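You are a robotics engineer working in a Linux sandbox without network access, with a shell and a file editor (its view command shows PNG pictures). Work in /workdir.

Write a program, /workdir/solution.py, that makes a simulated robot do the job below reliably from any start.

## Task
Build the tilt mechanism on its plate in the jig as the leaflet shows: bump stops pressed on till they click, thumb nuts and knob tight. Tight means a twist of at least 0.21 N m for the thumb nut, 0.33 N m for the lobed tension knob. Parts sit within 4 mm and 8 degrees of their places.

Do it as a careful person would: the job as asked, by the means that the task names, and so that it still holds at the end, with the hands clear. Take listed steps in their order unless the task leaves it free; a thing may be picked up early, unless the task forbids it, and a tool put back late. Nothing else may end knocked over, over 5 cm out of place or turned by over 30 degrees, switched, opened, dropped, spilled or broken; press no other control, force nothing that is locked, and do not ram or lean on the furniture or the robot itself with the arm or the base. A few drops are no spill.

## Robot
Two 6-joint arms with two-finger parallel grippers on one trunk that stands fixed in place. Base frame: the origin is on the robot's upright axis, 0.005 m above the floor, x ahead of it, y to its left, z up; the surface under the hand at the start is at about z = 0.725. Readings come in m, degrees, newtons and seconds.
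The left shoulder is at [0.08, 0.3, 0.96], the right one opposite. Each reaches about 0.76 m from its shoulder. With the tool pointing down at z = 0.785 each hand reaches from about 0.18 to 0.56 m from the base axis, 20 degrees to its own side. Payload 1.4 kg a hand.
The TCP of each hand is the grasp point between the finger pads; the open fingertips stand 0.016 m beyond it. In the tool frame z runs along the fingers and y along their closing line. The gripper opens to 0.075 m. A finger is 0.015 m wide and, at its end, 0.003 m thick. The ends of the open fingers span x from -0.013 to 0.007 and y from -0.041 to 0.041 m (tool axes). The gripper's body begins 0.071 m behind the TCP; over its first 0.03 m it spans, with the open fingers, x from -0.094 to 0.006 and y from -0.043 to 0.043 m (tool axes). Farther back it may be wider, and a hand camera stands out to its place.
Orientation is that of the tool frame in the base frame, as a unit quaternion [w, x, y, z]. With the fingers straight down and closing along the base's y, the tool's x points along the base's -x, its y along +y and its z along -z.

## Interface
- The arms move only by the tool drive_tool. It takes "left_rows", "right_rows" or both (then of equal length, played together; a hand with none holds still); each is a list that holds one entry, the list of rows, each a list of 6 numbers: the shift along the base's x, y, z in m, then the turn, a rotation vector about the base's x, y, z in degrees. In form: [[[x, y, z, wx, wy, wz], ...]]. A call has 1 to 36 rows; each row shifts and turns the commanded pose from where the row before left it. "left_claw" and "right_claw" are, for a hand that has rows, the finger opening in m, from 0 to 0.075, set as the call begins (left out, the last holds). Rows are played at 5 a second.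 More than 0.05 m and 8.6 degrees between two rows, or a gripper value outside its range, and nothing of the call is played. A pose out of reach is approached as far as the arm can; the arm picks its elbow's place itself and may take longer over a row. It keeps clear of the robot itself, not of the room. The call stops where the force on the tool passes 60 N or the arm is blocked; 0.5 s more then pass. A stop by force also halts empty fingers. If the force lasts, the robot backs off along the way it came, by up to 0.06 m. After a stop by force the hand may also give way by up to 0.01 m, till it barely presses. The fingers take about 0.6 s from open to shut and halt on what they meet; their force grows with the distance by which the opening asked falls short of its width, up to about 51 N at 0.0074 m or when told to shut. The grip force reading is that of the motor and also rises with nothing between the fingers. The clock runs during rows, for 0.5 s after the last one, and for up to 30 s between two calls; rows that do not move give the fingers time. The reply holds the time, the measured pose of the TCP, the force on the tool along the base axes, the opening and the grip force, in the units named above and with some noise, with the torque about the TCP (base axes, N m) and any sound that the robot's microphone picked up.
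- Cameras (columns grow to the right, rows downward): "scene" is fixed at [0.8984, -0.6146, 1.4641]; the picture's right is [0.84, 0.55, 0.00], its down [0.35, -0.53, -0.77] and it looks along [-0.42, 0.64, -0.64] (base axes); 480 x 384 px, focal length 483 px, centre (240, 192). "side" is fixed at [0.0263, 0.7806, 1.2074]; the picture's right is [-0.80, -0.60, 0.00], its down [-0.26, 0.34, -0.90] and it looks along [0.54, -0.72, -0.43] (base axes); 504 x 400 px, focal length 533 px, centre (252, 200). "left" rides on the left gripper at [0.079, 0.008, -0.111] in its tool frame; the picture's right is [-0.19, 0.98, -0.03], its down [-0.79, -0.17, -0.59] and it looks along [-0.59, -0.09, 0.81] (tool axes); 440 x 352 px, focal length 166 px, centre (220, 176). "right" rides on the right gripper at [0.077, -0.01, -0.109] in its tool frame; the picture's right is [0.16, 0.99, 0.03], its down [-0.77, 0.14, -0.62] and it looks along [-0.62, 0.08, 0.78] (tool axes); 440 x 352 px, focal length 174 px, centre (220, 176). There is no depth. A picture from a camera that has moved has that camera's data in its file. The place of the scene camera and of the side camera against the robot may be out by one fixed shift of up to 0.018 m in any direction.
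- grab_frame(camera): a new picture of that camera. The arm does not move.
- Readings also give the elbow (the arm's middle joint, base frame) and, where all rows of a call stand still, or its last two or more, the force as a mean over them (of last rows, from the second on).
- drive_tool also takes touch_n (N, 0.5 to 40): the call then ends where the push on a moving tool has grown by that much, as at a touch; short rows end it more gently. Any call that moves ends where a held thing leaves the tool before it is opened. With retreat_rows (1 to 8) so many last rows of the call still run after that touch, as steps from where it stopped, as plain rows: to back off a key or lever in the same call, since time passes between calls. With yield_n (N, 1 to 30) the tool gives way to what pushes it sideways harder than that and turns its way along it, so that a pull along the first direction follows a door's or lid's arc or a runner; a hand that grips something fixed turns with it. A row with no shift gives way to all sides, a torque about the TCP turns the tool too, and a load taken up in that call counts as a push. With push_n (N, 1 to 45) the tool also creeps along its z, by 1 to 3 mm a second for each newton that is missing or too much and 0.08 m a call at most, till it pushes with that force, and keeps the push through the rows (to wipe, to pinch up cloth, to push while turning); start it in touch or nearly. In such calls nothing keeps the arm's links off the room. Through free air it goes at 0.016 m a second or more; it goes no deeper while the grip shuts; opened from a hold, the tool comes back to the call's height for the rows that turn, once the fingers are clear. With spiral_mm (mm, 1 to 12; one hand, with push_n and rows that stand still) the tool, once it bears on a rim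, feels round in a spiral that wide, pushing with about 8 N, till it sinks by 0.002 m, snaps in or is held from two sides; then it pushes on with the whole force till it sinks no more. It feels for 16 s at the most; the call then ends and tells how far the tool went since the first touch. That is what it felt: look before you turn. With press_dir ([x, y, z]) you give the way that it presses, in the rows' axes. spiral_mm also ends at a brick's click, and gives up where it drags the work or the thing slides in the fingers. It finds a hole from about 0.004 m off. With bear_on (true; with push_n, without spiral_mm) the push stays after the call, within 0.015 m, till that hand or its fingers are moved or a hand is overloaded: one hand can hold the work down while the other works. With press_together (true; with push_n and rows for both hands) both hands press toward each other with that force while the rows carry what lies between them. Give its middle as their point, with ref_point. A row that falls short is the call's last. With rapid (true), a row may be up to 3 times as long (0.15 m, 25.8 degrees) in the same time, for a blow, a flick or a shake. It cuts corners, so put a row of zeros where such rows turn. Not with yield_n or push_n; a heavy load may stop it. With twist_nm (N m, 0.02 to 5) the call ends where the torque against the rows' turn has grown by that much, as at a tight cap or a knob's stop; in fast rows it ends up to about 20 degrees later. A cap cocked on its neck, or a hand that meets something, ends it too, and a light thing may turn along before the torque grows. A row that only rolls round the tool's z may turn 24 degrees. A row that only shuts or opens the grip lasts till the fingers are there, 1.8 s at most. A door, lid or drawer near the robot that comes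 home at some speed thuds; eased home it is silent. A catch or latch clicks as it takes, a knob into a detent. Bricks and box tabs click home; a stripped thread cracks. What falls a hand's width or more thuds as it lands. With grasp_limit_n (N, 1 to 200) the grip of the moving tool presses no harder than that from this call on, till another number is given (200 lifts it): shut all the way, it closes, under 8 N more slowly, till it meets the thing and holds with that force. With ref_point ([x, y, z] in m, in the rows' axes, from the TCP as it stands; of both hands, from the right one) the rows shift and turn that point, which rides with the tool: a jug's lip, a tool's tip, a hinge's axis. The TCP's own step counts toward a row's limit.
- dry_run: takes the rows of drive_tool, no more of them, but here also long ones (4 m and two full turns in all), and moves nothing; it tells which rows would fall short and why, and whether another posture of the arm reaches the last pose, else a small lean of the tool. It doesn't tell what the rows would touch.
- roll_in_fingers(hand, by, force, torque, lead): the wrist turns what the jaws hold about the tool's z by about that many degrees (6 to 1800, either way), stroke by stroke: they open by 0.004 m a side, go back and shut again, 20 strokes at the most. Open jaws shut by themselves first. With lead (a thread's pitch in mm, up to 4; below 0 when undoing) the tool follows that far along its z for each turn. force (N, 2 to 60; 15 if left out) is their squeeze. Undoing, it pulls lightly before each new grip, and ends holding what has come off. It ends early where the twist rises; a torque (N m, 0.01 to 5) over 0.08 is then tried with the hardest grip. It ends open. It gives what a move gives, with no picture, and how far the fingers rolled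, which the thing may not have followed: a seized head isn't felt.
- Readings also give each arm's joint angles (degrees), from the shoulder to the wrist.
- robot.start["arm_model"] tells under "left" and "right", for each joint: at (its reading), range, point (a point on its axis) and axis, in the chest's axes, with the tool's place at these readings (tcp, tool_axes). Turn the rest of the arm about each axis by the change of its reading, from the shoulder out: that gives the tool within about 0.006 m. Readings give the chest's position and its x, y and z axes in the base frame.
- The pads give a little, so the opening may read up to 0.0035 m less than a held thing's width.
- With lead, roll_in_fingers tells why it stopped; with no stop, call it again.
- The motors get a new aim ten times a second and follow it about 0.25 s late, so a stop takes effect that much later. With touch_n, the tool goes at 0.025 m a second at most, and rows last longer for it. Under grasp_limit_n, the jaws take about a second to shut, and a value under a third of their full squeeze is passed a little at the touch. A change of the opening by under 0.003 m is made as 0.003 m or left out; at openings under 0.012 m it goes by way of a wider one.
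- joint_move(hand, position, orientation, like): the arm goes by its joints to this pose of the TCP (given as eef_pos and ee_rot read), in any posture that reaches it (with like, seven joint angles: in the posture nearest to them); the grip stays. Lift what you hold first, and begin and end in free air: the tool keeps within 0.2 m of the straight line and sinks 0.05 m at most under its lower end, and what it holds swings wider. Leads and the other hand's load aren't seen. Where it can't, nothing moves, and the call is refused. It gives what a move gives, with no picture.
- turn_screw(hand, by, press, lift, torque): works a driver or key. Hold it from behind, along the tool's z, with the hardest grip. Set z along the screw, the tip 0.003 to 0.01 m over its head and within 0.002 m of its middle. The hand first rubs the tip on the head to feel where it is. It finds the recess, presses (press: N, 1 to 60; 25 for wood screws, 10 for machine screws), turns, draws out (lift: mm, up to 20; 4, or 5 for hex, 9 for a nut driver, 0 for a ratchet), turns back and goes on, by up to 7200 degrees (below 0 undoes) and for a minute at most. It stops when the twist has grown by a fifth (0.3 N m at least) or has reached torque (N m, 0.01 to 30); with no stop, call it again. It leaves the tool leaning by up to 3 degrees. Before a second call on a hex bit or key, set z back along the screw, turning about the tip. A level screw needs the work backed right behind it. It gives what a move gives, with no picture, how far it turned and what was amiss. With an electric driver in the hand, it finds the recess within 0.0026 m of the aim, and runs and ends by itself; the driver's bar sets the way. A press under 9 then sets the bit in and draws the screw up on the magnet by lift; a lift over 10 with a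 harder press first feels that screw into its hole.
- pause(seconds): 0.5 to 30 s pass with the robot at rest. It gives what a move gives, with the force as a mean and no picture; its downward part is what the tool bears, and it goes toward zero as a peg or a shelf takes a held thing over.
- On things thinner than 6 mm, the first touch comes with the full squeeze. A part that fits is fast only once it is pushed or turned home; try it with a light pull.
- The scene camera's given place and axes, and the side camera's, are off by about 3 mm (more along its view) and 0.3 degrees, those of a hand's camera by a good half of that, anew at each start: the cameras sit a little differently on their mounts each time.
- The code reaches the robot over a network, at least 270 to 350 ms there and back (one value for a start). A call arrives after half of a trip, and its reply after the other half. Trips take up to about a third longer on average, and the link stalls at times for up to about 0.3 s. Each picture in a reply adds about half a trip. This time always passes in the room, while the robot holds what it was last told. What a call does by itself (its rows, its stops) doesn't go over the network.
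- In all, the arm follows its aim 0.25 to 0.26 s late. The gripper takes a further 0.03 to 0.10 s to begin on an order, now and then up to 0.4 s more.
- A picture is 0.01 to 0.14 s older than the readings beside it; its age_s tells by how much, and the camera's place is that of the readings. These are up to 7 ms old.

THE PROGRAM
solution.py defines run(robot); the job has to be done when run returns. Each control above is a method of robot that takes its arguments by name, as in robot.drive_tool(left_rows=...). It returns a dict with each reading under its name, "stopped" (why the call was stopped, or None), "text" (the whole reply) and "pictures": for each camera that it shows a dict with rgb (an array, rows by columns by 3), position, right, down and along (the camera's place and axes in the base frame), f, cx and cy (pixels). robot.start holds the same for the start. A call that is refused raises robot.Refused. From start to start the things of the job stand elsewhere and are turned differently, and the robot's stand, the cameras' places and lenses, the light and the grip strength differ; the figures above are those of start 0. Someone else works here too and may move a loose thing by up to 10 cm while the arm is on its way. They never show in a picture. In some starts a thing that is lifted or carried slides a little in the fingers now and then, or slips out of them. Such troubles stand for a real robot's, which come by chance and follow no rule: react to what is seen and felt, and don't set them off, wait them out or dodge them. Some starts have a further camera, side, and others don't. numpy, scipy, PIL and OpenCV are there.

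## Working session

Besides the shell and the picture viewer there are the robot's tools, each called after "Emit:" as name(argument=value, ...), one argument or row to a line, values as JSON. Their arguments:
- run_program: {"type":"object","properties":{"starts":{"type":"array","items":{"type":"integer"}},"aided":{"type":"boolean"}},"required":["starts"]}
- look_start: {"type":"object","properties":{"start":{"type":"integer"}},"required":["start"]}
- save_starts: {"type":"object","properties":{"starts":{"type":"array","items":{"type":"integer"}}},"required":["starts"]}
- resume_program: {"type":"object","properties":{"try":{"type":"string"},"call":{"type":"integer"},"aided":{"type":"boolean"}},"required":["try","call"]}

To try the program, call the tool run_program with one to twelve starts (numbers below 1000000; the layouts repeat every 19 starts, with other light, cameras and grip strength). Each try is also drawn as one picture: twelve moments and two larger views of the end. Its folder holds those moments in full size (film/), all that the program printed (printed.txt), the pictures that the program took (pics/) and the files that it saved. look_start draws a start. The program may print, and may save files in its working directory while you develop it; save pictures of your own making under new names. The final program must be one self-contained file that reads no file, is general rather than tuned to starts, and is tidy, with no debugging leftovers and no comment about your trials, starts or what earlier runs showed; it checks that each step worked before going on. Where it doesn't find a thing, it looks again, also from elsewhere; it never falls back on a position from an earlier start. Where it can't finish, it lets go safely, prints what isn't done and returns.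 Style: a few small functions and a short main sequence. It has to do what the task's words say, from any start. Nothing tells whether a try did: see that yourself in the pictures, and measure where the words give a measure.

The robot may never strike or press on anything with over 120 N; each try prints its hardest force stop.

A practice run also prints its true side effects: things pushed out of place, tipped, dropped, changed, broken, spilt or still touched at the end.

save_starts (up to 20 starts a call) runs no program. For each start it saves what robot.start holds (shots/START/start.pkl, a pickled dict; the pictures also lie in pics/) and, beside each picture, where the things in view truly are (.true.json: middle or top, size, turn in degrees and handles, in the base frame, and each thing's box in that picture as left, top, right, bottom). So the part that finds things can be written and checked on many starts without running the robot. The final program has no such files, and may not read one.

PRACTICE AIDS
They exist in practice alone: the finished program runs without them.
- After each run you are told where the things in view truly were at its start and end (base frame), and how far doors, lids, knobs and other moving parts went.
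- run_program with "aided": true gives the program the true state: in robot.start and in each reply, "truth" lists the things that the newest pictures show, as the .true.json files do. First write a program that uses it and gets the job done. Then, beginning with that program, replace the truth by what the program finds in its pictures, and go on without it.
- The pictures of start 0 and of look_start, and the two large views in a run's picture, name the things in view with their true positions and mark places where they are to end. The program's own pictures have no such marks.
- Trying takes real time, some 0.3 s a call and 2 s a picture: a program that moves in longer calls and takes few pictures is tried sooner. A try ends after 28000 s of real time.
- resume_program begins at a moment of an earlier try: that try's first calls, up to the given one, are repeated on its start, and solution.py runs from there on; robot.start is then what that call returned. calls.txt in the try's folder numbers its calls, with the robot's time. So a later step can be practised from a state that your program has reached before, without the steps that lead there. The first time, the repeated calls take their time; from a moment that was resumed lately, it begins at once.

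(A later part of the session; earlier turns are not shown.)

```bash
cd /workdir && cat src/h_find.py
```

```text
from g_plan import *
# ---------------------------------------------------------------- finding parts in the pictures

CELL, TILE = 3, 24
PALE, WARM, LONG = (BUSH, SLEEVE, DISC, PIN), (STOP, NUT), (LEVER, COVER)
EASIEST_FIRST = [LEVER, PIN, COVER, KNOB, DISC, TENSION_SPRING, STOP, NUT, SMALL_SPRING, BUSH, SLEEVE]
# The heights of some ends, and whether they have a bore.
ENDS = {SLEEVE: {0: True, 30: True}, KNOB: {0: True}, STOP: {21: False}}
RESTING, LEANING = np.diag([3, 3, 0.7, 2, 2, 10]) ** 2, np.diag([3, 3, 3, 10, 10, 10]) ** 2


def grain(view):
    """For each pixel the direction of the edge there as a doubled angle, faint ones fading out, and whether it is free."""
    if not hasattr(view, "grain"):
        smooth = cv2.GaussianBlur(view.rgb, (0, 0), 0.7)
        slope = (cv2.Sobel(smooth, -1, 1, 0) + 1j * cv2.Sobel(smooth, -1, 0, 1)) / 8
        energy = np.sum(np.abs(slope) ** 2, -1)
        doubled = np.sum(slope ** 2, -1) / (energy + 12 + 4 * np.median(energy)) * view.free
        view.grain = np.dstack([127 * doubled.real, 127 * doubled.imag, view.free]).astype(np.int8)
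    return view.grain


def edge_scores(shape, poses, shifts, views):
    """How well a shape's edges run along the pictures' edges, from -1 to 1, for each pose with each shift.

    Edges in the shape's main direction count less, as any straight line would match those.
    """
    total, weight = np.zeros((2, len(poses), len(shifts)))
    for view in views:
        owner, points, normals, length = shape.edges(poses, view)
        local = np.float32((points - place_of(view.pose)) @ view.pose[:3, :3]).T[:, :, None] + np.float32(shifts @ view.pose[:3, :3]).T[:, None]
        pixels = np.float32(view.focal) * local[:2] / np.maximum(local[2], 1) + np.float32(view.centre + 0.5)[:, None, None]
        image = grain(view)
        found = image[pixels[1].clip(0, len(image) - 1).astype(int), pixels[0].clip(0, image.shape[1] - 1).astype(int)]
        shares = np.float32((owner == np.arange(len(poses))[:, None]) * np.minimum(length, 8))
        doubled = (normals @ [1, 1j]) ** 2
        bias = (shares @ doubled / (shares.sum(1) + 1))[owner]
        bias /= np.maximum(np.abs(bias) / 0.3, 1)
        doubled = np.complex64((doubled - bias) / (1 - np.abs(bias) ** 2) / 127)[:, None]
        total += shares @ (found[..., 0] * doubled.real + found[..., 1] * doubled.imag)
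        weight += shares @ found[..., 2]
    return total / (weight + 25)


def bore_scores(kind, poses, shifts, views):
    """For each pose with each shift: up to 1 for dark spots at its bores, down to -1 for one on a closed end that faces up."""
    total, weight = np.zeros((2, len(poses), len(shifts)))
    for view, (height, bored) in product(views, ENDS.get(kind, {}).items()):
        rings = carry(poses, loft(circle(6), (3.5, height), (13.5, height)).reshape(-1, 3))[:, None] + shifts[:, None]
        facing = np.sum(unit(place_of(view.pose) - rings[:, :, 0]) * poses[:, None, :3, 2], -1) * np.sign(height - 1)
        pixels = view.project(rings)
        light = np.log(sample(view.rgb, pixels).max(-1) + 4)
        share = np.maximum(facing - 0.2, 0) * view.shows(pixels).all(-1)
        spot = np.clip((np.median(light[..., 6:], -1) - light[..., :6].min(-1) - 0.25) / 0.5, 0, 1)
        total += share * spot * (1 if bored else -poses[:, None, 2, 2].clip(0))
        weight += share
    return total / (weight + 0.05)


def blot_scores(kind, poses, shifts, view):
    """For each pose with each shift: up to 1 where the part's outline is filled with a warm colour that ends there."""
    middle, scores = carry(poses[0], kind.middle), []
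    centre, zoom = view.project(middle), 1.3 * max(view.depth(middle), 30) / view.focal
    red, _, blue = cv2.split(np.float32(sample(view.pixels, centre + np.mgrid[-50:51, -50:51].T / zoom)) + 6)
    blot = (3 * np.log(red / blue / np.percentile(red / blue, 70)) - 0.5).clip(0, 1)
    for pose in poses:
        inside = np.zeros((55, 55), np.float32)
        for solid in Part(kind, pose).solids:
            cv2.fillConvexPoly(inside, cv2.convexHull(np.int32((view.project(solid).reshape(-1, 2) - centre) * 0.96 * zoom + 27.5).clip(0, 54)), 1)
        pattern = (2 * inside - cv2.dilate(inside, np.ones((9, 9)))) / inside.sum()
        scores.append(sample(cv2.filter2D(blot, -1, pattern), (view.project(middle + shifts) - centre) * zoom + 50))
    return np.array(scores)


def match(kind, poses, shifts, views):
    scores = edge_scores(kind.shape, poses, shifts, views) + 0.3 * bore_scores(kind, poses, shifts, views)
    if kind in WARM and views:
        scores += np.mean([blot_scores(kind, poses, shifts, view) for view in views], 0) - 0.8
    return scores


def best_matches(kind, poses, shifts, views):
    """The best few of these poses and the best that points the other way, each with its best shift and its score."""
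    scores = match(kind, poses, shifts, views)
    order = np.argsort(-scores.max(1))
    reverse = order[poses[order, :3, 2] @ poses[order[0], :3, 2] < -0.5]
    return [(scores[i].max(), shift(shifts[scores[i].argmax()]) @ poses[i]) for i in dict.fromkeys([*order[:3], *reverse[:1]])]


def colours_at(view, pixels):
    red, green, blue = np.log(sample(cv2.blur(view.rgb, (3, 3)), pixels).clip(3) / view.hand.white).T
    return np.float32(np.c_[red - green, green - blue, np.log(np.exp([red, green, blue]).mean(0))])


def within(colour, colours):
    return np.all((colours > colour[0]) & (colours < colour[1]), 1)


def score_of(kind, pose, views):
    """How well the views show a part at this pose; the wrong colour halves the score."""
    inside = carry(pose, 0.25 * kind.middle + 0.75 * kind.shape.points)
    share = sum(within(kind.colour, colours_at(view, view.project(inside))).mean() / len(views) for view in views)
    return match(kind, pose[None], np.zeros((1, 3)), views)[0, 0] * min(0.5 + 1.7 * share, 1)


def settle(kind, pose, views, doubt=RESTING):
    """A guess of a part's pose fitted to the views, with its score."""
    pose = fit_shape(kind.shape, pose, views, doubt, (4, 3, 2, 1.5))[0]
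    return score_of(kind, pose, views), pose


def propped(kind, pose, views):
    """The same for a long part that may lie askew on other things: it is rolled and swung about either end, ever more finely."""
    length, width, up = np.eye(3)[np.argsort(-kind.size)]
    steps = np.linspace(-1, 1, 9)
    swings = np.r_[[a * width + b * up for a, b in product(steps, steps)], 4 * np.outer(steps, length)]
    for angle, end in product((8, 4, 2), (0.4, -0.4)):
        pivot = shift(kind.middle + end * kind.size * length)
        pose = best_matches(kind, pose @ pivot @ turn(angle * swings) @ inv(pivot), angle / 3 * np.r_[[0 * Z], np.eye(3), -np.eye(3)], views)[0][1]
    return settle(kind, pose, views, LEANING)


def locate(part, view, reach=9):
    """A part's score and pose in a new view, near where it was thought to be; farther if the view shows little of the jig."""
    kind, poses, views, reach = part.kind, part.pose[None], [view], reach + 8 * (view.agree < 80)
    if kind not in (COVER, *HOMES):
        poses = np.r_[poses, part.rests]
    steps = np.linspace(-reach, reach, reach + 1)
    guesses = best_matches(kind, poses, plan_points(steps, steps, 0).reshape(-1, 3), views)
    found = [settle(kind, pose, views) for _, pose in [(part.score, part.pose)] + guesses]
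    found = [(score, kind.nearest_twin(pose, part.pose)) for score, pose in found]
    return max(found, key=lambda guess: guess[0] + bonus(guess[1], part.pose))


def bonus(pose, before=None):
    """Parts mostly stand upright, and mostly stay on the face that they lay on."""
    tilt = tilt_of(pose)
    return 0.06 * (tilt < 10) + 0.12 * (before is not None and abs(tilt - tilt_of(before)) < 15 and not 25 < tilt < 65)


def best_views(views, point, ground, count=4):
    """The nearest views in which nothing that is known stands before this point."""
    good = []
    for view in views:
        sight = place_of(view.pose) - point
        ray = point + unit(sight) * np.arange(24, 140, 2.)[:, None]
        if view.depth(point) > 60 and view.shows(view.project(point)) and np.all(ray[:, 2] > ground.height(ray)):
            good.append((norm(sight), view))
    return [view for _, view in sorted(good, key=lambda pair: pair[0])[:count]]


class Search:
    """A search for parts among those cells of a grid on the floor that are marked as open."""

    def __init__(self, views, cells, open_cells):
        self.views, self.cells, self.open, self.seen = views, cells, open_cells, []
        self.found, self.untried = defaultdict(list), defaultdict(open_cells.copy)
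        points = self.cells + 6 * Z
        for view in views:
            shown = np.nonzero(open_cells & view.shows(view.project(points)) & (view.depth(points) > 40))
            pixels = view.project(points[shown])
            edges = grain(view)[..., :2] / np.float32(127)
            cornered = cv2.blur(norm(edges, axis=-1), (15, 15)) - norm(cv2.blur(edges, (15, 15)), axis=-1)
            weights = (200 / norm(points[shown] - place_of(view.pose), axis=-1)) ** 4
            self.seen.append((shown, colours_at(view, pixels), sample(cornered, pixels) > 0.12, np.float32(weights)))

    def likely(self, kind):
        """How much of what the pictures show round each cell looks like this kind, or at least like some small thing."""
        votes, total = np.zeros((2,) + self.cells.shape[:2])
        for shown, colours, cornered, weights in self.seen:
            alike = within(CRIMSON if kind is LEVER else kind.colour, colours) * (cornered if kind in PALE else 1)
            votes[shown] += weights * np.maximum(alike, 0.22 * cornered)
            total[shown] += weights
        window = (int(kind.size.min() / CELL / 2) | 1,) * 2
        likely = cv2.blur(votes / (total + 0.1) * self.open, (31, 31) if kind is COVER else window) * self.open
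        return likely * np.where(self.cells[..., 2] < 0, 0.5, 1) if kind is COVER else likely

    def guesses(self, kind, ground, least):
        """For each patch of likely cells that has not been tried yet the best few ways to lie there, each with its score."""
        likely = self.likely(kind) * (ground.height(self.cells, 2) < self.cells[..., 2] + (16 if kind is COVER else 2))
        least *= {COVER: 1.6 * likely.max(), SMALL_SPRING: 0.5}.get(kind, 1)
        for _ in range(200):
            index = np.unravel_index((likely * self.untried[kind]).argmax(), likely.shape)
            if likely[index] < max(least, 0.15):
                break
            peak = self.cells[index]
            patch = (norm((self.cells - peak)[..., :2], axis=-1) < TILE / 2 + 1) & self.untried[kind]
            shifts, self.untried[kind][patch] = self.cells[patch & (likely > 0.3 * likely[index])] - peak, False
            yield best_matches(kind, shift(peak) @ kind.rests, shifts, best_views(self.views, peak + 10 * Z, ground))

    def find(self, kind, count, parts, least):
        """Guesses at the so many parts of a kind that are missing, where they are at least this likely; the best first."""
        ground, found = Ground(solids_of(parts)), self.found[kind]
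        if kind in HOMES:
            score, pose = settle(kind, HOMES[kind], best_views(self.views, carry(HOMES[kind], kind.middle), ground))
            found.append((2 * score, pose))
        if not any(kind in HOMES and part.sure for part in apart(kind, found, parts)):
            for patch in sorted(self.guesses(kind, ground, least), key=lambda patch: -patch[0][0])[:2 * count + 4]:
                views = best_views(self.views, carry(patch[0][1], kind.middle), ground)
                found += [settle(kind, pose, views) for _, pose in patch]
            doubtful = [part for part in apart(kind, found, parts)[:2] if kind in LONG and part.score < 0.6]
            found += [propped(kind, part.pose, best_views(self.views, part.middle, ground)) for part in doubtful]
        return apart(kind, found, parts)


def apart(kind, found, parts):
    """The fair ones of these scored poses as parts, the best first, without those that overlap the jig or another part."""
    kept = []
    for score, pose in sorted(found, key=lambda guess: -guess[0] - bonus(guess[1])):
        part = Part(kind, pose, score)
        sunk = kind not in HOMES and part.middle[2] < BARE.height(part.middle, -1) + 2
        if score > kind.sure_score / 2 and not sunk and not any(part.overlaps(other) for other in parts + kept):
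            kept.append(part)
    return kept
```

```bash
cd /workdir; ls src; cat tmp/n8.py; cat tmp/n10.py; cat dev/fe.py
```

```text
__pycache__
a_geometry.py
b_belief.py
c_view.py
d_shape.py
e_parts.py
f_hand.py
g_plan.py
h_find.py
i_bench.py
j_work.py
k_fit.py
l_job.py
import sys;sys.path.insert(0,'/workdir/tmp')
from n1 import *
import h_find
from multiprocessing import Pool
cv2.setNumThreads(1)
D=pickle.load(open('/workdir/tmp/nuts.pkl','rb'));z=np.zeros((1,3))
def opened(a):
    a=copy(a);a.pixels=cv2.imdecode(a.pixels,1);a.free=cv2.imdecode(a.free,0);a.hand=NS(white=a.white);return a
def comps(p,vs):
    old=dict(h_find.ENDS);h_find.ENDS[NUT]={0:True,13:True};b=bore_scores(NUT,p[None],z,vs)[0,0];h_find.ENDS.clear();h_find.ENDS.update(old)
    return edge_scores(NUT.shape,p[None],z,vs)[0,0],np.mean([blot_scores(NUT,p[None],z,v)[0,0] for v in vs]),b
def one(i):
    name,typ,mid,t,vs=D[i];vs=list(map(opened,vs));out=[]
    for tag,ws in([('survey',vs)] if typ=='survey' else [('hover',vs[:1]),('both',vs)][:len(vs)]):
        if ws: out.append((i,name,tag,t,[(c,s,*comps(p,ws),p) for c,r,s,p in classes(NUT,mid,ws,6)]))
    return out
if __name__=='__main__': pickle.dump(sum(Pool(2).map(one,range(len(D))),[]),open('/workdir/tmp/n8.pkl','wb'))
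import pickle,numpy as np,itertools
np.set_printoptions(precision=2,suppress=True,linewidth=220)
R=pickle.load(open('/workdir/tmp/n8.pkl','rb'))
LAB={**dict.fromkeys([1,3,4,6,*range(528,539)],2),**dict.fromkeys([28,30,95,98,100,101,104,105,107,183,189,198,201,266,267,282,283,293,314,320],1),**dict.fromkeys([234,239,240],3)}
for i,name,tag,t,r in R:
    if name=='015_1 821' and r[0][2]<.5: LAB[i]=2
C=np.array([[x[2:5] for x in r] for *_,r in R]);y=np.array([LAB.get(r[0],0) for r in R]);tag=np.array([r[2] for r in R])
if __name__=='__main__':
  for k in np.flatnonzero(y>=2): print(R[k][1:3],y[k],*C[k].T)
  for w in([1,0,0],[1,1,0],[.6,1,0],[.6,1,.15],[.6,1,.3],[1,1,.3]):
    S=C@w;print(w)
    for tg in('survey','hover','both'):
        o=''
        for c in range(4):
            s=S[(y==c)&(tag==tg)];d=s[:,c:c+1]-s
            o+=' | %d: abs%s min%s'%(c,np.percentile(s[:,c],[0,10,50]),np.delete(d.min(0),c))
        print('  ',tg[:4],o)
"finder evaluation on saved surveys: fe.py RUNGLOB"
import sys;sys.path.insert(0,'/workdir/dev')
from data import *
import h_find,i_bench,time
from multiprocessing import Pool
def surveys(run):
    V=load_views(run,lambda d:d['tag'].endswith('survey'));S=[]
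    for v in V:
        if not S or v.n-S[-1][-1].n>6 or len(S[-1])>=2*len(i_bench.STATIONS): S.append([])
        S[-1].append(v)
    balance(S[0])
    for v in V: v.hand=[w for w in S[0] if w.side==v.side][0].hand
    return S
def bench_for(V,first):
    B=object.__new__(i_bench.Bench);B.belief=Belief();B.parts=[];B.ghosts=[];B.belief.mean[:5]=first[-1].jig;B.home=B.belief.to_base(np.eye(4));B.belief.mean[:5]=V[-1].jig
    for n,p,f in getattr(V[-1],'parts',[]):
        if f: q=Part(BYNAME[n],p);q.fitted=True;B.parts.append(q)
    return B
def one(run):
    S=surveys(run);out=[]
    for V in S[:int(os.environ.get('N',2))]:
        B=bench_for(V,S[0]);T=true_parts(V) if V[0].truth else None;weak=[]
        def confirms(p): weak.append(p);return False
        B.confirms=confirms;t=time.process_time();B.search(V);o=[]
        for k in KINDS:
            got=[p for p in B.parts if p.kind is k and not p.fitted];tr=[x for x in T or [] if x['name']==k.name]
            ok=lambda p:'' if not T else '+' if any(norm(p.middle-x['mid'])<(14 if k in(LEVER,COVER) else 9) for x in tr) else '-' if len(tr)==COUNT[k] else '?'
            w=['%d%s%st%d'%(100*p.score,ok(p),str(p.middle[:2].round().astype(int).tolist()).replace(' ',''),tilt_of(p.pose)) for p in weak if p.kind is k]
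            if B.missing(k) or '-' in map(ok,got) or os.environ.get('ALL'): o.append(k.name.split()[-1]+':'+','.join('%d%s'%(100*p.score,ok(p).strip('+')) for p in got)+('|%d:'%B.missing(k)+' '.join(w))*(B.missing(k)>0))
            o+=['MISS %s%s t%d'%(k.name,x['mid'].round(),x['tilt']) for x in tr if not any(norm(p.middle-x['mid'])<(14 if k in(LEVER,COVER) else 9) for p in B.parts+weak if p.kind is k)]
        out.append('%s@%d %ds '%(run[5:],V[-1].n,time.process_time()-t)+'; '.join(o))
        pickle.dump([[(p.kind.name,p.pose,p.score) for p in L] for L in(B.parts,weak)],open(run+'/fe_%d.pkl'%V[-1].n,'wb'))
    return out
if __name__=='__main__':
    for out in Pool(2).imap(one,sorted(r for g in sys.argv[1:] for r in glob.glob('runs/'+g))): print('\n'.join(out))
```

```bash
cd /workdir && cat src/i_*.py src/j_*.py
```

```text
from h_find import *
# ---------------------------------------------------------------- moving about the bench

# Tool poses for a look round: x and y in the base frame, heading, lean and roll, for the left hand.
STATIONS = [(320, 300, 0, -15, 0), (360, 460, 30, 15, 100), (560, 420, 15, 30, 100), (640, 420, 10, 40, 100),
            (520, 420, 15, 15, 100), (520, 300, 0, 0, 100), (520, 140, -20, 15, 70), (600, 260, -5, 30, 0),
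            (600, 100, -20, 30, -100), (480, 100, -25, 0, -100), (280, 140, -35, -15, -70), (320, 180, -25, -15, -35),
            (360, 220, -15, -15, -35)]
PARKING = (270, 430, 30, 0, 0)
BEAM = block((0, 178), (-700, 700), (0, 865))
TABLE_EDGE, WIDE_OPEN, HOVER = 190, 99, 40


def table_colour(views):
    """How the bare table in front of the jig looks in these views."""
    points = plan_points(np.arange(-230, -150, 10.), np.arange(-400, 400, 10.), TABLE).reshape(-1, 3)
    pixels = [view.project(points[view.depth(points) > 30]) for view in views]
    return np.median(np.concatenate([sample(view.rgb, at)[view.shows(at)] for view, at in zip(views, pixels) if len(at)]), 0)


class Bench:
    """The hands and the parts as far as they are known; ghosts are parts that turned out not to be there."""

    def __init__(self, robot):
        self.belief, self.parts, self.ghosts, self.failures, self.surveys, self.stale = Belief(), [], [], [], 0, True
        self.hands = [Hand(robot, self.belief, side) for side in ("left", "right")]
        self.robot, self.home = robot, None
        self.find_jig(robot.start)

    def find_jig(self, reply):
        """Take the jig's rough place from the scene camera."""
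        scene = reply["pictures"]["scene"]
        self.belief.move_jig(search_jig(View(scene, self.belief.to_jig(camera_pose(scene))), 200), 15)

    def ground(self, *without):
        beam = carry(self.belief.to_jig(np.eye(4)), BEAM / self.belief.size)
        return Ground([beam] + solids_of(part for part in self.parts if part not in without))

    def station(self, hand, x, y, heading, lean, roll, height=135):
        sign = 1 if hand.side == "left" else -1
        pose = tool_pose([x, sign * y, self.belief.mean[2] + height], sign * heading, lean) @ turn(Z, sign * roll)
        return self.belief.to_jig(pose)

    def park(self, hand):
        if not hand.parked:
            self.cross(hand, self.station(hand, *PARKING, height=190))
        hand.parked = True

    def clear_hands(self):
        for hand in self.hands:
            self.park(hand)

    def travel(self, hand, goal, gap=None, exact=True):
        """Cross over to a goal, with the other hand out of the way."""
        self.park(self.hands[hand is self.hands[0]])
        hand.parked = False
        if not self.cross(hand, goal, gap, exact) and exact:
            raise Failed(f"the {hand.side} hand did not get through")

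    def cross(self, hand, goal, gap=None, exact=False):
        """Go up as far as needed, across, and down to the goal; tells whether the hand got through."""
        gaps = np.unique(np.linspace(hand.gap, hand.gap if gap is None else min(gap, 80), 3).round())
        points = np.concatenate(sum(map(hand.points, gaps), []))[::2]
        if hand.part:
            points = np.r_[points, carry(hand.hold, hand.part.kind.shape.points)]
        low = line(hand.side, hand.aim, self.belief.reading(hand.side, goal))
        lifts = 12 - self.ground(hand.part).headroom(np.array([self.belief.tool(hand.side, aim) for aim in low]), points, 14)
        steps_apart = np.abs(np.arange(len(low)) - np.arange(len(low))[:, None])
        high = raised(low, np.max(lifts - 5 * np.maximum(steps_apart - 2, 0), 1).clip(0))
        up, down = (paced(np.array(ends), 150) * int(norm(ends[0] - ends[1]) > 2) for ends in ((low[0], high[0]), (high[-1], low[-1])))
        if up and gap is not None and not hand.follow(up):
            return False
        path = up * (gap is None) + paced(high, 200) + down
        return hand.glide(path[:-1] + [low[-1]], gap) if exact else hand.follow(path, gap=gap)

    def clutter(self, hand):
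        return solids_of(part for part in self.parts if part.fitted or part is hand.part)

    def look(self, hand, vague=0):
        if hand.part:
            hand.part.pose = hand.pose @ hand.hold
        return hand.look(self.clutter(hand), vague)

    def look_round(self):
        """Pictures from all the stations, which lie a little differently each time.

        They are studied over and over with growing trust, so that no single one leads the belief astray.
        """
        views, change = [], np.array([-12, -10, 0, 0, 0, 8]) * (self.surveys % 3)
        for hand, station in product(sorted(self.hands, key=lambda hand: hand.parked), STATIONS):
            self.travel(hand, self.station(hand, *(np.r_[station, 135] + change)), WIDE_OPEN, exact=False)
            views.append(self.look(hand, 16))
        for vague in (6, 2, 0):
            views = [view.hand.look_back(view, self.clutter(view.hand), vague) for view in views]
        return views

    def survey(self):
        """Look the whole bench over with both hands, and find the loose parts anew."""
        for _ in range(3):
            self.belief.doubt_jig(8)
            views = self.look_round()
            if np.mean([view.agree for view in views]) > 60:
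                break
            self.clear_hands()
            self.find_jig(self.robot.grab_frame(camera="scene"))
        else:
            raise Failed("the jig is not to be found")
        if self.home is None:
            self.home = self.belief.to_base(np.eye(4))
            for hand in self.hands:
                hand.white = table_colour([view for view in views if view.hand is hand])
        self.parts = [part for part in self.parts if part.fitted]
        self.search(views)
        self.ghosts, self.surveys, self.stale = [], self.surveys + 1, False

    def lose(self, part, *ghosts):
        self.parts.remove(part)
        self.ghosts, self.stale = self.ghosts + list(ghosts), True

    def with_failures(self, part):
        """Tell a part which grasps have failed near it."""
        part.failures = [grasp for grasp in self.failures if norm(place_of(grasp) - part.middle) < 40]
        return part

    def loose(self):
        return [part for part in self.parts if not part.fitted]

    def missing(self, *kinds):
        return sum(seat.kind in kinds for seat in SEATS) - sum(part.kind in kinds for part in self.parts)

    def search(self, views):
        """Find what is missing, in front of the leaflet and on the table: first what is plain, then the rest from close by."""
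        cells = plan_points(np.arange(-380, 570, CELL), np.arange(-690, 690, CELL), 0)
        cells[..., 2] = (COVERED if any(part.covers for part in self.parts) else BARE).floor(cells)
        base = carry(self.belief.to_base(np.eye(4)), cells * self.belief.size)
        x, y, _ = np.moveaxis(carry(inv(self.home), base) / self.belief.size, -1, 0)
        search = Search(views, cells, (base[..., 0] > TABLE_EDGE) & (x < np.where(np.abs(y) < 245, 220, 290)) & (np.abs(y) < 530))
        for kind in filter(self.missing, EASIEST_FIRST):
            self.parts += [part for part in self.guesses(search, kind, 0.5) if part.sure][:self.missing(kind)]
        for kind in filter(self.missing, EASIEST_FIRST):
            for part in self.guesses(search, kind, 0.2)[:self.missing(kind) + 3]:
                if self.missing(kind) and (part.sure or self.confirms(part)):
                    self.parts.append(part)

    def guesses(self, search, kind, least):
        return search.find(kind, self.missing(kind), self.parts + [ghost for ghost in self.ghosts if ghost.kind is kind], least)

    def confirms(self, part):
        """Whether a picture from as close as a hand gets shows this part."""
        ground, ways = self.ground(), []
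        backs, leans = np.reshape(np.meshgrid([20, 50, 100, 170], [-20, 0, 20, 40]), (2, -1))
        for hand in self.hands:
            tools = tool_pose(70 * Z - np.outer(backs, X), 0 * leans, leans)
            tools = shift(part.middle) @ turn(Z, heading_of(part.middle - hand.shoulder)) @ tools
            tools = raised(tools, np.maximum(15 - ground.headroom(tools, np.concatenate(hand.points(78)), 14), 0))
            costs = strain(hand, tools) + norm(place_of(tools) - part.middle, axis=1) / 20
            ways.append(Way(costs.min(), hand, tools[costs.argmin()]))
        way = cheapest(ways)
        if way.cost == np.inf:
            return False
        self.travel(way.hand, way.grasp, WIDE_OPEN, exact=False)
        part.score, part.pose = locate(part, self.look(way.hand), 5)
        return part.score > 0.75 * part.kind.sure_score and not any(map(part.overlaps, self.parts))
from i_bench import *
# ---------------------------------------------------------------- taking and putting down

PEG = Kind("peg", MIRROR, 0, Shape([drum(12, 0, 15)]), [(None, 10 * Z, 12)], SPINS, [SPINS[:1]])


def feel_hold(bench, hand, lifted=True):
    """Look how the part sits in the fingers: it can slide sideways or, once lifted, downward, and the cover can turn."""
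    if hand.gap < 3:
        raise Failed(f"the {hand.part.kind.name} has slipped out")
    view, kind = bench.look(hand).without([LONG_STUD_SOLID]), hand.part.kind
    pad, start = hand.pose @ shift(PAD), hand.pose @ hand.hold

    def slipped(steps):
        return np.array([pad @ nudge(step) @ inv(pad) @ start for step in steps])
    slips = [np.r_[-pad[2, :3] if lifted else np.cross(pad[2, :3], Y) * 0.6, 0, 0, 0]]
    slips += [np.r_[0, 0, 0, hand.hold[:3, 2]]] * (kind is COVER)
    for slip in slips[::-1]:
        starts = slipped(np.outer(np.r_[0, -12:13] if slip[3:].any() else np.r_[0, -5:9], slip))
        scores = edge_scores(kind.shape, starts, np.zeros((1, 3)), [view])[:, 0]
        start = starts[scores.argmax() * (scores.max() > max(scores[0] + 0.15, 0.3))]
    spread = step_between(start, slipped(np.r_[np.diag([0.4, 0.2, 0.3, 0.5, 1.5, 0.5]), 1.5 * np.array(slips)]))
    hand.hold = inv(hand.pose) @ fit_shape(kind.shape, start, [view], spread.T @ spread)[0]


def find_under(bench, hand, part):
    """Look for a part under the hand, where it is thought to lie; returns the view."""
    before, view = copy(part), bench.look(hand)
    part.score, part.pose = locate(part, view)
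    if part.score < min(part.kind.sure_score / 2, 0.3):
        bench.lose(part, before)
        raise Failed(f"the {part.kind.name} is not where it was")
    if norm(part.middle - before.middle) > 6 or norm(turn_of(part.pose @ inv(before.pose))) > 9:
        raise Failed(f"the {part.kind.name} lies otherwise than thought")
    return view


def take(bench, way, part):
    """Find a part under the hand, take it the planned way and lift it a little."""
    hand, kind, before = way.hand, part.kind, copy(part)
    gap = opening(hand, bench.ground(part), way.grasp, way.width)
    bench.travel(hand, raised(way.grasp, HOVER), gap)
    view = find_under(bench, hand, part)
    grasp = shift((part.middle - before.middle) * [1, 1, 0]) @ way.grasp
    hand.home_in(raised(grasp, 24), (gap - way.width) / 5)
    hand.land(raised(grasp, 6), speed=30)
    part.pose = kind.nearest_twin(settle(kind, part.pose, [view, bench.look(hand)])[1], before.pose)
    hand.home_in(shift((part.middle - before.middle) * [1, 1, 0]) @ way.grasp, 1.2)
    hand.go(rest=4, gap=0)
    if not (-9.5 if kind is STOP else -5.5) < hand.gap - way.width < 2.5:
        hand.go(rest=2, gap=gap)
        raise Failed(f"the {kind.name} is not between the fingers")
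    hand.part, hand.hold = part, centred(inv(hand.pose) @ part.pose, way.hold, kind)
    feel_hold(bench, hand, lifted=False)
    hand.droop_doubt = 2
    hand.move(raised(hand.pose, 25), speed=50)


def centred(hold, planned, kind):
    """The hold once the pads have drawn the part to their middle and squared it up."""
    pad = carry(inv(planned), PAD)
    line = hold[:3, :3] @ planned[1, :3]
    if kind.round and abs(planned[1, 2]) < 0.5:
        line = unit(Y - hold[1, 2] * hold[:3, 2])
    square = turn(np.degrees(np.cross(line * np.sign(line[1]), Y)))
    at = carry(hold, pad)
    return shift(at * [1, 0, 1]) @ square @ shift(-at) @ hold


def let_go(hand, width):
    """Ease off, open the fingers and rise from the part."""
    if hand.part:
        hand.part.pose, hand.part = hand.pose @ hand.hold, None
    tool = hand.pose
    hand.go(raised(tool, -1), speed=40)
    hand.go(rest=2, gap=width + 8)
    hand.droop_doubt = 2
    hand.land(raised(tool, 25), speed=40)
    hand.go(raised(tool, HOVER), gap=width + 24)


def set_aside(bench, way):
    """Put the held part down on its spot."""
    hand, part = way.hand, way.hand.part
    bench.travel(hand, raised(way.goal @ inv(hand.hold), 15))
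    feel_hold(bench, hand)
    tool = way.goal @ inv(hand.hold)
    hand.home_in(raised(tool, 4), 2)
    hand.go(raised(tool, -2.5), speed=15)
    let_go(hand, way.width)
    rests = np.array([part.kind.nearest_twin(rest, part.pose) for rest in part.rests])
    part.pose = rests[likeness_of(rests, part.pose).argmax()]
    part.score, part.pose = locate(part, bench.look(hand))


def put_back(bench, way):
    """Free the hand of a part that could not be fitted; one that has slipped out is to be looked for."""
    with suppress(Failed):
        if way.hand.gap > 3:
            set_aside(bench, way._replace(goal=way.grasp @ way.hold))
    if way.hand.part:
        bench.lose(way.hand.part)
        let_go(way.hand, way.width)


def rake_in(bench, way, part):
    """Lay the shut fingers on a part that is too far off to grip, and draw it nearer."""
    hand, before = way.hand, part.middle
    bench.travel(hand, raised(way.grasp, 30), gap=0)
    find_under(bench, hand, part)
    start, end = shift((part.middle - before) * [1, 1, 0]) @ np.array([way.grasp, way.goal])
    hand.home_in(raised(start, 10), 3)
    hand.land(raised(start, -5))
    path = hand.path([start, end], 25)
    hand.follow(path, hand.bearing(path, LIGHT))
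    hand.move(raised(end, 60))
    bench.lose(part)


def peg_way(bench, hand, ends):
    """The best hold on a peg or stud on the hand's side of the jig, far from its middle, for moving it to these poses."""
    ground, ways = bench.ground(), []
    for x, y in THIN_PEGS + THICK_PEGS + STUDS:
        if y * hand.shoulder[1] > 0:
            peg = bench.with_failures(Part(PEG, shift([x, y, 0])))
            ways += [way._replace(cost=way.cost + (200 / y) ** 2 + strain(hand, ends @ way.grasp).clip(0, 99).max())
                     for way in all_picks([hand], ground, peg)[:100]]
    if not ways:
        raise Failed("the jig can't be reached")
    return cheapest(ways)


def grips_peg(bench, way):
    hand, gap = way.hand, opening(way.hand, bench.ground(), way.grasp, way.width)
    hand.parked = False
    bench.cross(hand, raised(way.grasp, 25), gap, exact=True)
    bench.look(hand)
    hand.home_in(way.grasp, 2)
    hand.go(rest=3, gap=0)
    bench.failures.append(way.grasp)
    return hand.gap > 3


def drag_jig(hands, end):
    """Lead the hands that hold the jig on by turns, each pulling the harder the more it trails; returns where the jig got to."""
    starts = poses = np.array([hand.pose for hand in hands])
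    pulls = 3 * unit(place_of(end @ starts - starts))
    for stage in paced(np.array([np.eye(4), end]), 70) + [end] * 12:
        for hand, goal, pull in zip(hands, stage @ starts, pulls):
            path = hand.path([goal], 30)
            hand.follow(path, hand.bearing(path, 1, pull - LIGHT * Z))
        poses = np.array([hand.pose for hand in hands])
        pulls = np.clip(pulls + np.clip(place_of(stage @ starts - poses) * [0.09, 0.09, 0], -1.5, 1.5), -13, 13)
        if np.abs(place_of(end @ starts - poses)[:, :2]).max() < 6 or min(hand.gap for hand in hands) < 3:
            break
    before, after = place_of(np.array([starts, poses])) * [1, 1, 0]
    return shift(after.mean(0)) @ turn(Z, heading_of(after[0] - after[1]) - heading_of(before[0] - before[1])) @ shift(-before.mean(0))


def slide_jig(bench, places):
    """Slide the jig to each x, y and heading, by a peg in each hand."""
    belief, bench.stale = bench.belief, True
    targets = np.array([shift([x, y, belief.mean[2]]) @ turn(Z, heading) for x, y, heading in places])
    for legs in (targets, targets[-1:], targets[-1:]):
        ways = [peg_way(bench, hand, belief.to_jig(legs)) for hand in bench.hands]
        bench.clear_hands()
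        if all([grips_peg(bench, way) for way in ways]):
            for target in legs:
                belief.move_jig(drag_jig(bench.hands, belief.to_jig(target)), 5)
        for hand in bench.hands:
            let_go(hand, 16)
            bench.look(hand)
        if norm((belief.mean[[0, 1, 3]] - places[-1]) * [1, 0.7, 4]) < 22:
            bench.failures = []
            return
    raise Failed("the jig does not slide to its place")
```

```bash
cd /workdir && cat src/k_*.py src/l_*.py
```

```text
from j_work import *
# ---------------------------------------------------------------- fitting

PECKS = plan_points(np.arange(-4, 4.1, 0.5), np.arange(-4, 4.1, 0.5), 0).reshape(-1, 3)
# The mean of so many readings of the twist has to pass the torque by so much, as the joints' friction shows in them.
TWIST_MARGINS = {1: 0.25, 3: 0.12, 8: 0.06}


def offset_from(hand, goal):
    return place_of(hand.pose @ hand.hold - goal)


def is_down(hand, goal, height):
    """Whether the part is still held, in line with its goal and less than this height over it."""
    offset = offset_from(hand, goal)
    return hand.gap > 3 and norm(offset[:2]) < 4.5 and offset[2] < height


def pecks(bench, hand, seat, goal):
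    """Press the held part on the rim of its seat again and again, each time where the way in is most likely to be."""
    odds = 1 / (2 + np.sum(PECKS ** 2, 1)) ** 2
    bench.travel(hand, raised(goal @ inv(hand.hold), seat.rim + 12))
    for attempt in range(12):
        feel_hold(bench, hand)
        tool = shift(PECKS[odds.argmax()]) @ goal @ inv(hand.hold)
        hand.home_in(raised(tool, seat.rim + 4))
        hand.land(raised(tool, seat.rim - 1.5))
        odds *= 1 - 0.8 * np.exp(-np.sum((PECKS - offset_from(hand, goal))[:, :2] ** 2, 1) / 1.2)
        hand.press(min(seat.force, 6), radius=(0, 3, 5)[attempt % 3])
        yield tool
        hand.go(raised(tool, seat.rim + 9), speed=50)
        bench.belief.doubt_jig(0.5)
    raise Failed(f"the {hand.part.kind.name} does not go on")


def lower(hand, goal, tool, height):
    """Bring the held part down in stages to this height over its goal, rubbing it off any shoulder that it catches on."""
    for _ in range(6):
        stage = max(offset_from(hand, goal)[2] - 20, height)
        hand.land(raised(tool, stage), speed=30)
        if offset_from(hand, goal)[2] > stage + 6.5:
            hand.go(raised(tool, offset_from(hand, goal)[2] - 1), speed=50)
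            hand.press(LIGHT, radius=4)
        elif stage == height:
            return


def push_down(hand, seat, goal, tool):
    """Lower a part that is over its rim and press it home; tells whether it got there."""
    lower(hand, goal, tool, -1.5)
    hand.press(seat.force)
    return is_down(hand, goal, min(seat.rim / 2.5, 5))


def swing_cover(bench, hand, seat):
    """Swing the cover round the long stud till its other holes find their studs; returns the tool's pose for its seat."""
    lower(hand, seat.pose, seat.pose @ inv(hand.hold), 20)
    feel_hold(bench, hand)
    for angle in (0, 0.6, -0.6, 0, 1.2, -1.2, 1.8, -1.8):
        tool = shift([*LONG_STUD, 0]) @ turn(Z, angle) @ inv(shift([*LONG_STUD, 0])) @ seat.pose @ inv(hand.hold)
        hand.land(raised(tool, 18), speed=30)
        hand.land(raised(tool, 10))
        hand.press(seat.force)
        if is_down(hand, seat.pose, 9):
            return tool
    raise Failed("the cover does not find its studs")


def slide_on(bench, hand, seat, goal):
    """Get the held part over the rim of its seat and down to its goal."""
    for tool in pecks(bench, hand, seat, goal):
        if seat.force > 6 and not is_down(hand, goal, seat.rim - 2.5):
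            hand.press(seat.force)
        if not is_down(hand, goal, seat.rim - 2.5):
            continue
        if seat.kind is COVER:
            tool = swing_cover(bench, hand, seat)
        if push_down(hand, seat, goal, tool):
            return


def press_till_click(hand, forces):
    for force in forces:
        if "snap" not in hand.heard:
            hand.press(force, shake=force < 25)
    return "snap" in hand.heard


def click_home(bench, hand, part, seat):
    """Press a bump stop that stands on its peg with the shut fingertips till it clicks."""
    top = poke(hand, bench.ground(part), carry(seat.pose, seat.kind.size * Z))
    for _ in range(3):
        bench.travel(hand, raised(top, 25), gap=0)
        bench.look(hand)
        hand.home_in(raised(top, 4))
        hand.go(raised(top, -3), speed=10)
        clicked = press_till_click(hand, (35, 45, 53))
        hand.go(raised(top, HOVER), speed=60)
        if clicked:
            return
    raise Failed("the bump stop does not click")


def arc_path(hand, tools):
    return paced(np.array([hand.aim] + [hand.belief.reading(hand.side, tool) for tool in tools]), 60)


def start_thread(bench, hand, seat, tools):
    """Set the held nut or knob on its stud and turn it till it holds against a light pull."""
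    goal = seat.pose @ turn(Z, heading_of((tools[0] @ hand.hold)[:3, 0]))
    for tool in pecks(bench, hand, seat, goal):
        arc = tools @ inv(tools[0]) @ raised(tool, offset_from(hand, goal)[2] - 1)
        path = arc_path(hand, arc)
        hand.follow(path, hand.bearing(path, 3))
        hand.land(arc[-1])
        low = offset_from(hand, goal)[2]
        hand.land(raised(arc[-1], 11), speed=25)
        if offset_from(hand, goal)[2] < min(low + 4, seat.rim + 0.5):
            hand.go(raised(arc[-1], 1.5), speed=30)
            hand.part.pose, hand.part = hand.pose @ hand.hold, None
            return
        hand.follow(arc_path(hand, raised(arc[::-1], 11)))


def feels_tight(hand, tools, torque):
    """Turn on in small steps; tells whether the twist stays clearly over this torque."""
    twists = []
    for tool in tools:
        hand.go(tool)
        twists.append(hand.read("ft_torque")[2])
        if any(sum(twists[-count:]) > count * (torque + margin) for count, margin in TWIST_MARGINS.items()):
            return True
    return False


def tighten(bench, hand, seat, tools):
    """Turn a nut or knob down its thread, stroke by stroke; once it resists, try with a new grip whether it is tight."""
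    torque, resists = TORQUES[seat.kind], False
    for _ in range(1200 // len(tools)):
        way_back = tools[likeness_of(tools, hand.pose).argmax()::-1]
        hand.glide([hand.aim] * 3 + arc_path(hand, way_back), gap=seat.kind.size[0] + 11)
        bench.look(hand)
        if norm(place_of(hand.pose - tools[0])) > 2:
            hand.home_in(tools[0], 2)
        hand.go(rest=3, gap=0)
        if hand.gap < seat.kind.size[0] / 2:
            break
        if resists and feels_tight(hand, tools[1:9], torque):
            return
        through = hand.follow(arc_path(hand, tools[8 * resists:]), twist_nm=torque + 0.04)
        resists = not through or hand.read("ft_torque")[2] > torque
    let_go(hand, seat.kind.size[0])
    raise Failed(f"the {seat.kind.name} does not get tight")


def insert(bench, way, seat):
    """Put the held part on its seat and make it fast."""
    hand, part = way.hand, way.hand.part
    hand.heard = ""
    if part.kind in TORQUES:
        tools = stroke(hand, bench.ground(part), seat)
        start_thread(bench, hand, seat, tools)
        tighten(bench, hand, seat, tools)
    else:
        slide_on(bench, hand, seat, way.goal)
    fast = part.kind is not STOP or press_till_click(hand, (15, 22))
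    let_go(hand, way.width)
    if not fast:
        click_home(bench, hand, part, seat)
    part.fitted, part.pose = True, way.goal
    bench.look(hand)
from k_fit import *
# ---------------------------------------------------------------- the job

WORK_PLACE = np.array([398., 0, 0])


def move_part(bench, part, seat=None):
    """Make one move with a part, toward its seat or just to where it can stand; tells whether there was one to try."""
    rest = bench.ground(part)
    way, last = plan(bench.hands, rest, bench.with_failures(part), seat)
    rake = raking_way(bench.hands, rest, part) if seat and way.cost + 2 * len(part.failures) > 10 else Way()
    way = cheapest([way, rake])
    if not way.hand:
        return False
    part.moves += 1
    try:
        if way is rake:
            rake_in(bench, way, part)
        elif last and seat:
            take(bench, way, part)
            insert(bench, way, seat)
        else:
            take(bench, way, part)
            set_aside(bench, way)
    except Failed as reason:
        print(f"Trying anew: {reason}.")
        bench.failures.append(way.grasp)
        if way.hand.part:
            put_back(bench, way)
        elif part in bench.parts and len(part.failures) % 3 == 2:
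            bench.lose(part, part)
    return True


def in_lane(part):
    """Whether a part lies on the table between the jig and the robot."""
    return part.middle[0] < -120 and abs(part.middle[1]) < 500


def clear_lane(bench):
    """Lift onto the jig what lies in its way, then stand up what would roll when it is pulled."""
    for _ in range(40):
        while bench.stale or bench.surveys < 2 and bench.missing(*EASIEST_FIRST):
            bench.survey()
        parts = [part for part in bench.loose() if part.moves < 6 and (in_lane(part) or part.kind.round and part.lying)]
        if not any(move_part(bench, part) for part in sorted(parts, key=lambda part: part.lying)):
            return


def draw_jig_near(bench):
    """Pull the jig to where the hands can work upright on it, and ease it off what it may have pushed along."""
    clear_lane(bench)
    pushing = bench.missing(*EASIEST_FIRST) > 0 or any(map(in_lane, bench.parts))
    slide_jig(bench, [WORK_PLACE - 26 * X] * pushing + [WORK_PLACE])


def neighbours(bench, part, distance):
    """The other loose parts that come this close to a part, as seen from above, and are worth another move."""
    def outline(part):
        return carry(part.pose, part.kind.shape.points)[:, :2]
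    return [other for other in bench.loose()
            if other is not part and other.moves < 6 and norm(outline(other)[:, None] - outline(part), axis=-1).min() < distance]


def make_room(bench, part):
    """Move a neighbour of a part that can't be taken; failing that, nudge the part with the jig and look anew."""
    if not any(move_part(bench, other) for other in neighbours(bench, part, 45)):
        bench.ghosts.append(part)
        slide_jig(bench, [WORK_PLACE + 28 * unit(part.middle * [3, 1, 0]), WORK_PLACE])


def fit(bench, seat):
    """Get a part onto its seat, in as many moves as it takes."""
    last_survey = bench.surveys + 5
    for _ in range(16):
        if bench.stale and bench.surveys < last_survey:
            bench.survey()
        parts = sorted((part for part in bench.loose() if part.kind is seat.kind), key=lambda part: norm(part.middle - place_of(seat.pose)))
        in_way = [part for part in neighbours(bench, Part(seat.kind, seat.pose), 8) if part not in parts]
        if not parts:
            bench.stale = True
        elif not any(move_part(bench, part) for part in in_way) and not any(move_part(bench, part, seat) for part in parts):
            make_room(bench, parts[0])
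        if any(part.fitted for part in parts):
            return
    raise Failed(f"a {seat.kind.name} could not be fitted")


def assemble(bench):
    draw_jig_near(bench)
    for seat in SEATS:
        fit(bench, seat)


def return_jig(bench):
    """Push the jig back to where it lay, stopping a little short of the leaflet."""
    if bench.home is not None:
        slide_jig(bench, [(bench.home[0, 3] - 18, bench.home[1, 3], turn_of(bench.home)[2])])


def run(robot):
    bench = Bench(robot)
    for step in (assemble, return_jig, Bench.clear_hands):
        try:
            step(bench)
        except (Failed, robot.Refused) as reason:
            print(f"Not done: {reason}.")
    for seat in SEATS[sum(part.fitted for part in bench.parts):]:
        print(f"Not fitted: a {seat.kind.name}.")
```

```bash
cd /workdir && cat tmp/n1.py; python3 tmp/n10.py | tail -12 | cut -c1-260; grep -n "NUT" src/e_parts.py src/g_plan.py; grep -n "sure_score\|def rests\|def sure" -A3 src/e_parts.py src/d_shape.py | head -60
```

```text
import sys;sys.path.insert(0,'/workdir/dev')
from data import *
from types import SimpleNamespace as NS
V={v.n:v for v in pickle.load(open('/workdir/tmp/r115.pkl','rb'))}
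for v in V.values(): v.hand=NS(white=v.white)
def hit(v,px,z):
    d=v.pose[:3,:3]@np.r_[(np.array(px)-v.centre)/v.focal,1];o=place_of(v.pose);return o+d*(z-o[2])/d[2]
def classes(kind,mid,views,reach=9):
    p=Part(kind,shift(mid-kind.middle));R=p.rests;steps=np.linspace(-reach,reach,reach+1);S=plan_points(steps,steps,0).reshape(-1,3);out=[]
    t=tilt_of(R).round()
    for c in np.unique(t):
        g=best_matches(kind,R[t==c],S,views);f=max((settle(kind,q,views) for _,q in g),key=lambda a:a[0]);out.append((c,g[0][0],*f))
    return out
if __name__=='__main__':
    A=hit(V[898],(320-135/1.7,260-184/1.7),10);print(A);ims=[]
    for ns in ([898],[901],[1037],[1363],[1360]):
        vs=[V[n] for n in ns]
        for c,raw,s,pose in classes(NUT,A,vs):
            print(ns,c,'%.2f %.2f'%(raw,s),carry(pose,NUT.middle),round(tilt_of(pose)),round(heading_of(pose[:3,2])))
            ims.append(label(crop(vs[0],A,20,7,marks=[(NUT.shape.edges(pose[None],vs[0])[1],(255,255,0))]),'%d %d %.2f'%(ns[0],c,s)))
        ims.append(crop(vs[0],A,20,7))
    mont(ims,'/workdir/tmp/a.png',5,1)
    for a,b in((304,360),(1039,1095),(1193,1244),(1248,1300)):
        vs=best_views([v for n,v in V.items() if a<=n<=b],A,BARE);print([v.n for v in vs],[(c,round(r,2),round(s,2),round(heading_of(p[:3,2]))) for c,r,s,p in classes(NUT,A,vs)])
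[0.6, 1, 0.15]
   surv  | 0: abs[0.84 1.15 1.34] min[ 0.03  0.2  -0.  ] | 1: abs[1.29 1.34 1.37] min[0.13 0.31 0.26] | 2: abs[0.69 0.81 1.02] min[-0.07 -0.05 -0.17] | 3: abs[1.19 1.19 1.19] min[-0.01  0.28  0.36]
   hove  | 0: abs[0.92 1.33 1.45] min[-0.04  0.07 -0.01] | 1: abs[0.98 1.   1.38] min[0.13 0.14 0.27] | 2: abs[0.87 0.88 1.34] min[0.06 0.07 0.05] | 3: abs[1.43 1.43 1.45] min[0.02 0.16 0.29]
   both  | 0: abs[0.86 1.29 1.47] min[-0.06  0.13  0.01] | 1: abs[0.86 1.03 1.36] min[0.16 0.16 0.23] | 2: abs[1.4  1.41 1.46] min[0.28 0.28 0.24] | 3: abs[1.49 1.49 1.5 ] min[0.04 0.19 0.33]
[0.6, 1, 0.3]
   surv  | 0: abs[0.95 1.29 1.49] min[ 0.01  0.26 -0.02] | 1: abs[1.43 1.44 1.52] min[0.13 0.4  0.29] | 2: abs[0.69 0.81 1.11] min[-0.09 -0.06 -0.19] | 3: abs[1.29 1.29 1.29] min[-0.05  0.38  0.45]
   hove  | 0: abs[1.06 1.45 1.57] min[-0.04  0.07 -0.01] | 1: abs[0.98 1.1  1.52] min[0.14 0.15 0.28] | 2: abs[0.87 0.88 1.45] min[0.06 0.07 0.05] | 3: abs[1.54 1.55 1.57] min[-0.    0.25  0.38]
   both  | 0: abs[0.94 1.38 1.58] min[-0.06  0.09  0.01] | 1: abs[1.01 1.08 1.5 ] min[0.17 0.17 0.23] | 2: abs[1.53 1.54 1.6 ] min[0.38 0.41 0.29] | 3: abs[1.62 1.62 1.63] min[0.04 0.31 0.47]
[1, 1, 0.3]
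   surv  | 0: abs[1.22 1.57 1.79] min[0.06 0.34 0.01] | 1: abs[1.69 1.73 1.78] min[0.18 0.53 0.37] | 2: abs[0.77 0.91 1.28] min[-0.15 -0.12 -0.27] | 3: abs[1.57 1.57 1.57] min[-0.06  0.42  0.53]
   hove  | 0: abs[1.33 1.73 1.87] min[-0.07  0.11 -0.  ] | 1: abs[1.19 1.38 1.8 ] min[0.21 0.24 0.37] | 2: abs[0.94 0.99 1.7 ] min[ 0.   -0.01 -0.02] | 3: abs[1.8  1.81 1.85] min[0.   0.28 0.46]
   both  | 0: abs[1.18 1.65 1.89] min[-0.09  0.21  0.03] | 1: abs[1.36 1.36 1.82] min[0.26 0.28 0.34] | 2: abs[1.81 1.82 1.86] min[0.45 0.46 0.38] | 3: abs[1.91 1.91 1.92] min[0.04 0.34 0.56]
src/e_parts.py:92:NUT = Kind("thumb nut", BRASS, 0.55, Shape([drum(21.6, 4, 13)], [drum(6, 0, 13), drum(13, 0, 4)[:1]], [drum(13, 0, 4)]),
src/e_parts.py:114:    *[Seat(NUT, shift([*stud, 38]), 9, 5) for stud in STUDS],
src/e_parts.py:118:TORQUES = {NUT: 0.21, KNOB: 0.33}
src/e_parts.py:44:    def __init__(self, name, colour, sure_score, shape, grips, twins, rests):
src/e_parts.py:45:        self.name, self.colour, self.sure_score, self.shape, self.grips = name, colour, sure_score, shape, grips
src/e_parts.py-46-        self.twins, self.round, self.reversible = twins, len(twins) >= len(SPINS), len(twins) > len(SPINS)
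src/e_parts.py-47-        self.size = np.ptp(shape.corners, axis=0)
src/e_parts.py-48-        self.sway = min(0.55 * np.degrees(np.arctan2(self.size[:2].min(), self.size[2])), 17)
--
src/e_parts.py:64:def tube(name, colour, sure_score, width, height, bore, grip_height):
src/e_parts.py-65-    """A round part that works either way up."""
src/e_parts.py:66:    return Kind(name, colour, sure_score, Shape([drum(width, 0, height)], [drum(bore, 0, height)]),
src/e_parts.py-67-                [(None, grip_height * Z, width), (None, (height - grip_height) * Z, width), (Z, height / 2 * Z, height)],
src/e_parts.py-68-                np.r_[SPINS, SPINS @ shift(height * Z) @ ON_HEAD], [SPINS[:1], spins(12, 180) @ ON_SIDE])
src/e_parts.py-69-
--
src/e_parts.py:136:    def sure(self):
src/e_parts.py:137:        return self.score > self.kind.sure_score
src/e_parts.py-138-
src/e_parts.py-139-    @property
src/e_parts.py-140-    def lying(self):
--
src/e_parts.py:148:    def rests(self):
src/e_parts.py-149-        """The ways in which the part can lie where it is."""
src/e_parts.py-150-        ground = COVERED if self.middle[2] > COVERED.floor(self.middle) else BARE
src/e_parts.py-151-        return shift([*self.middle[:2], ground.floor(self.middle)]) @ self.kind.rests
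```

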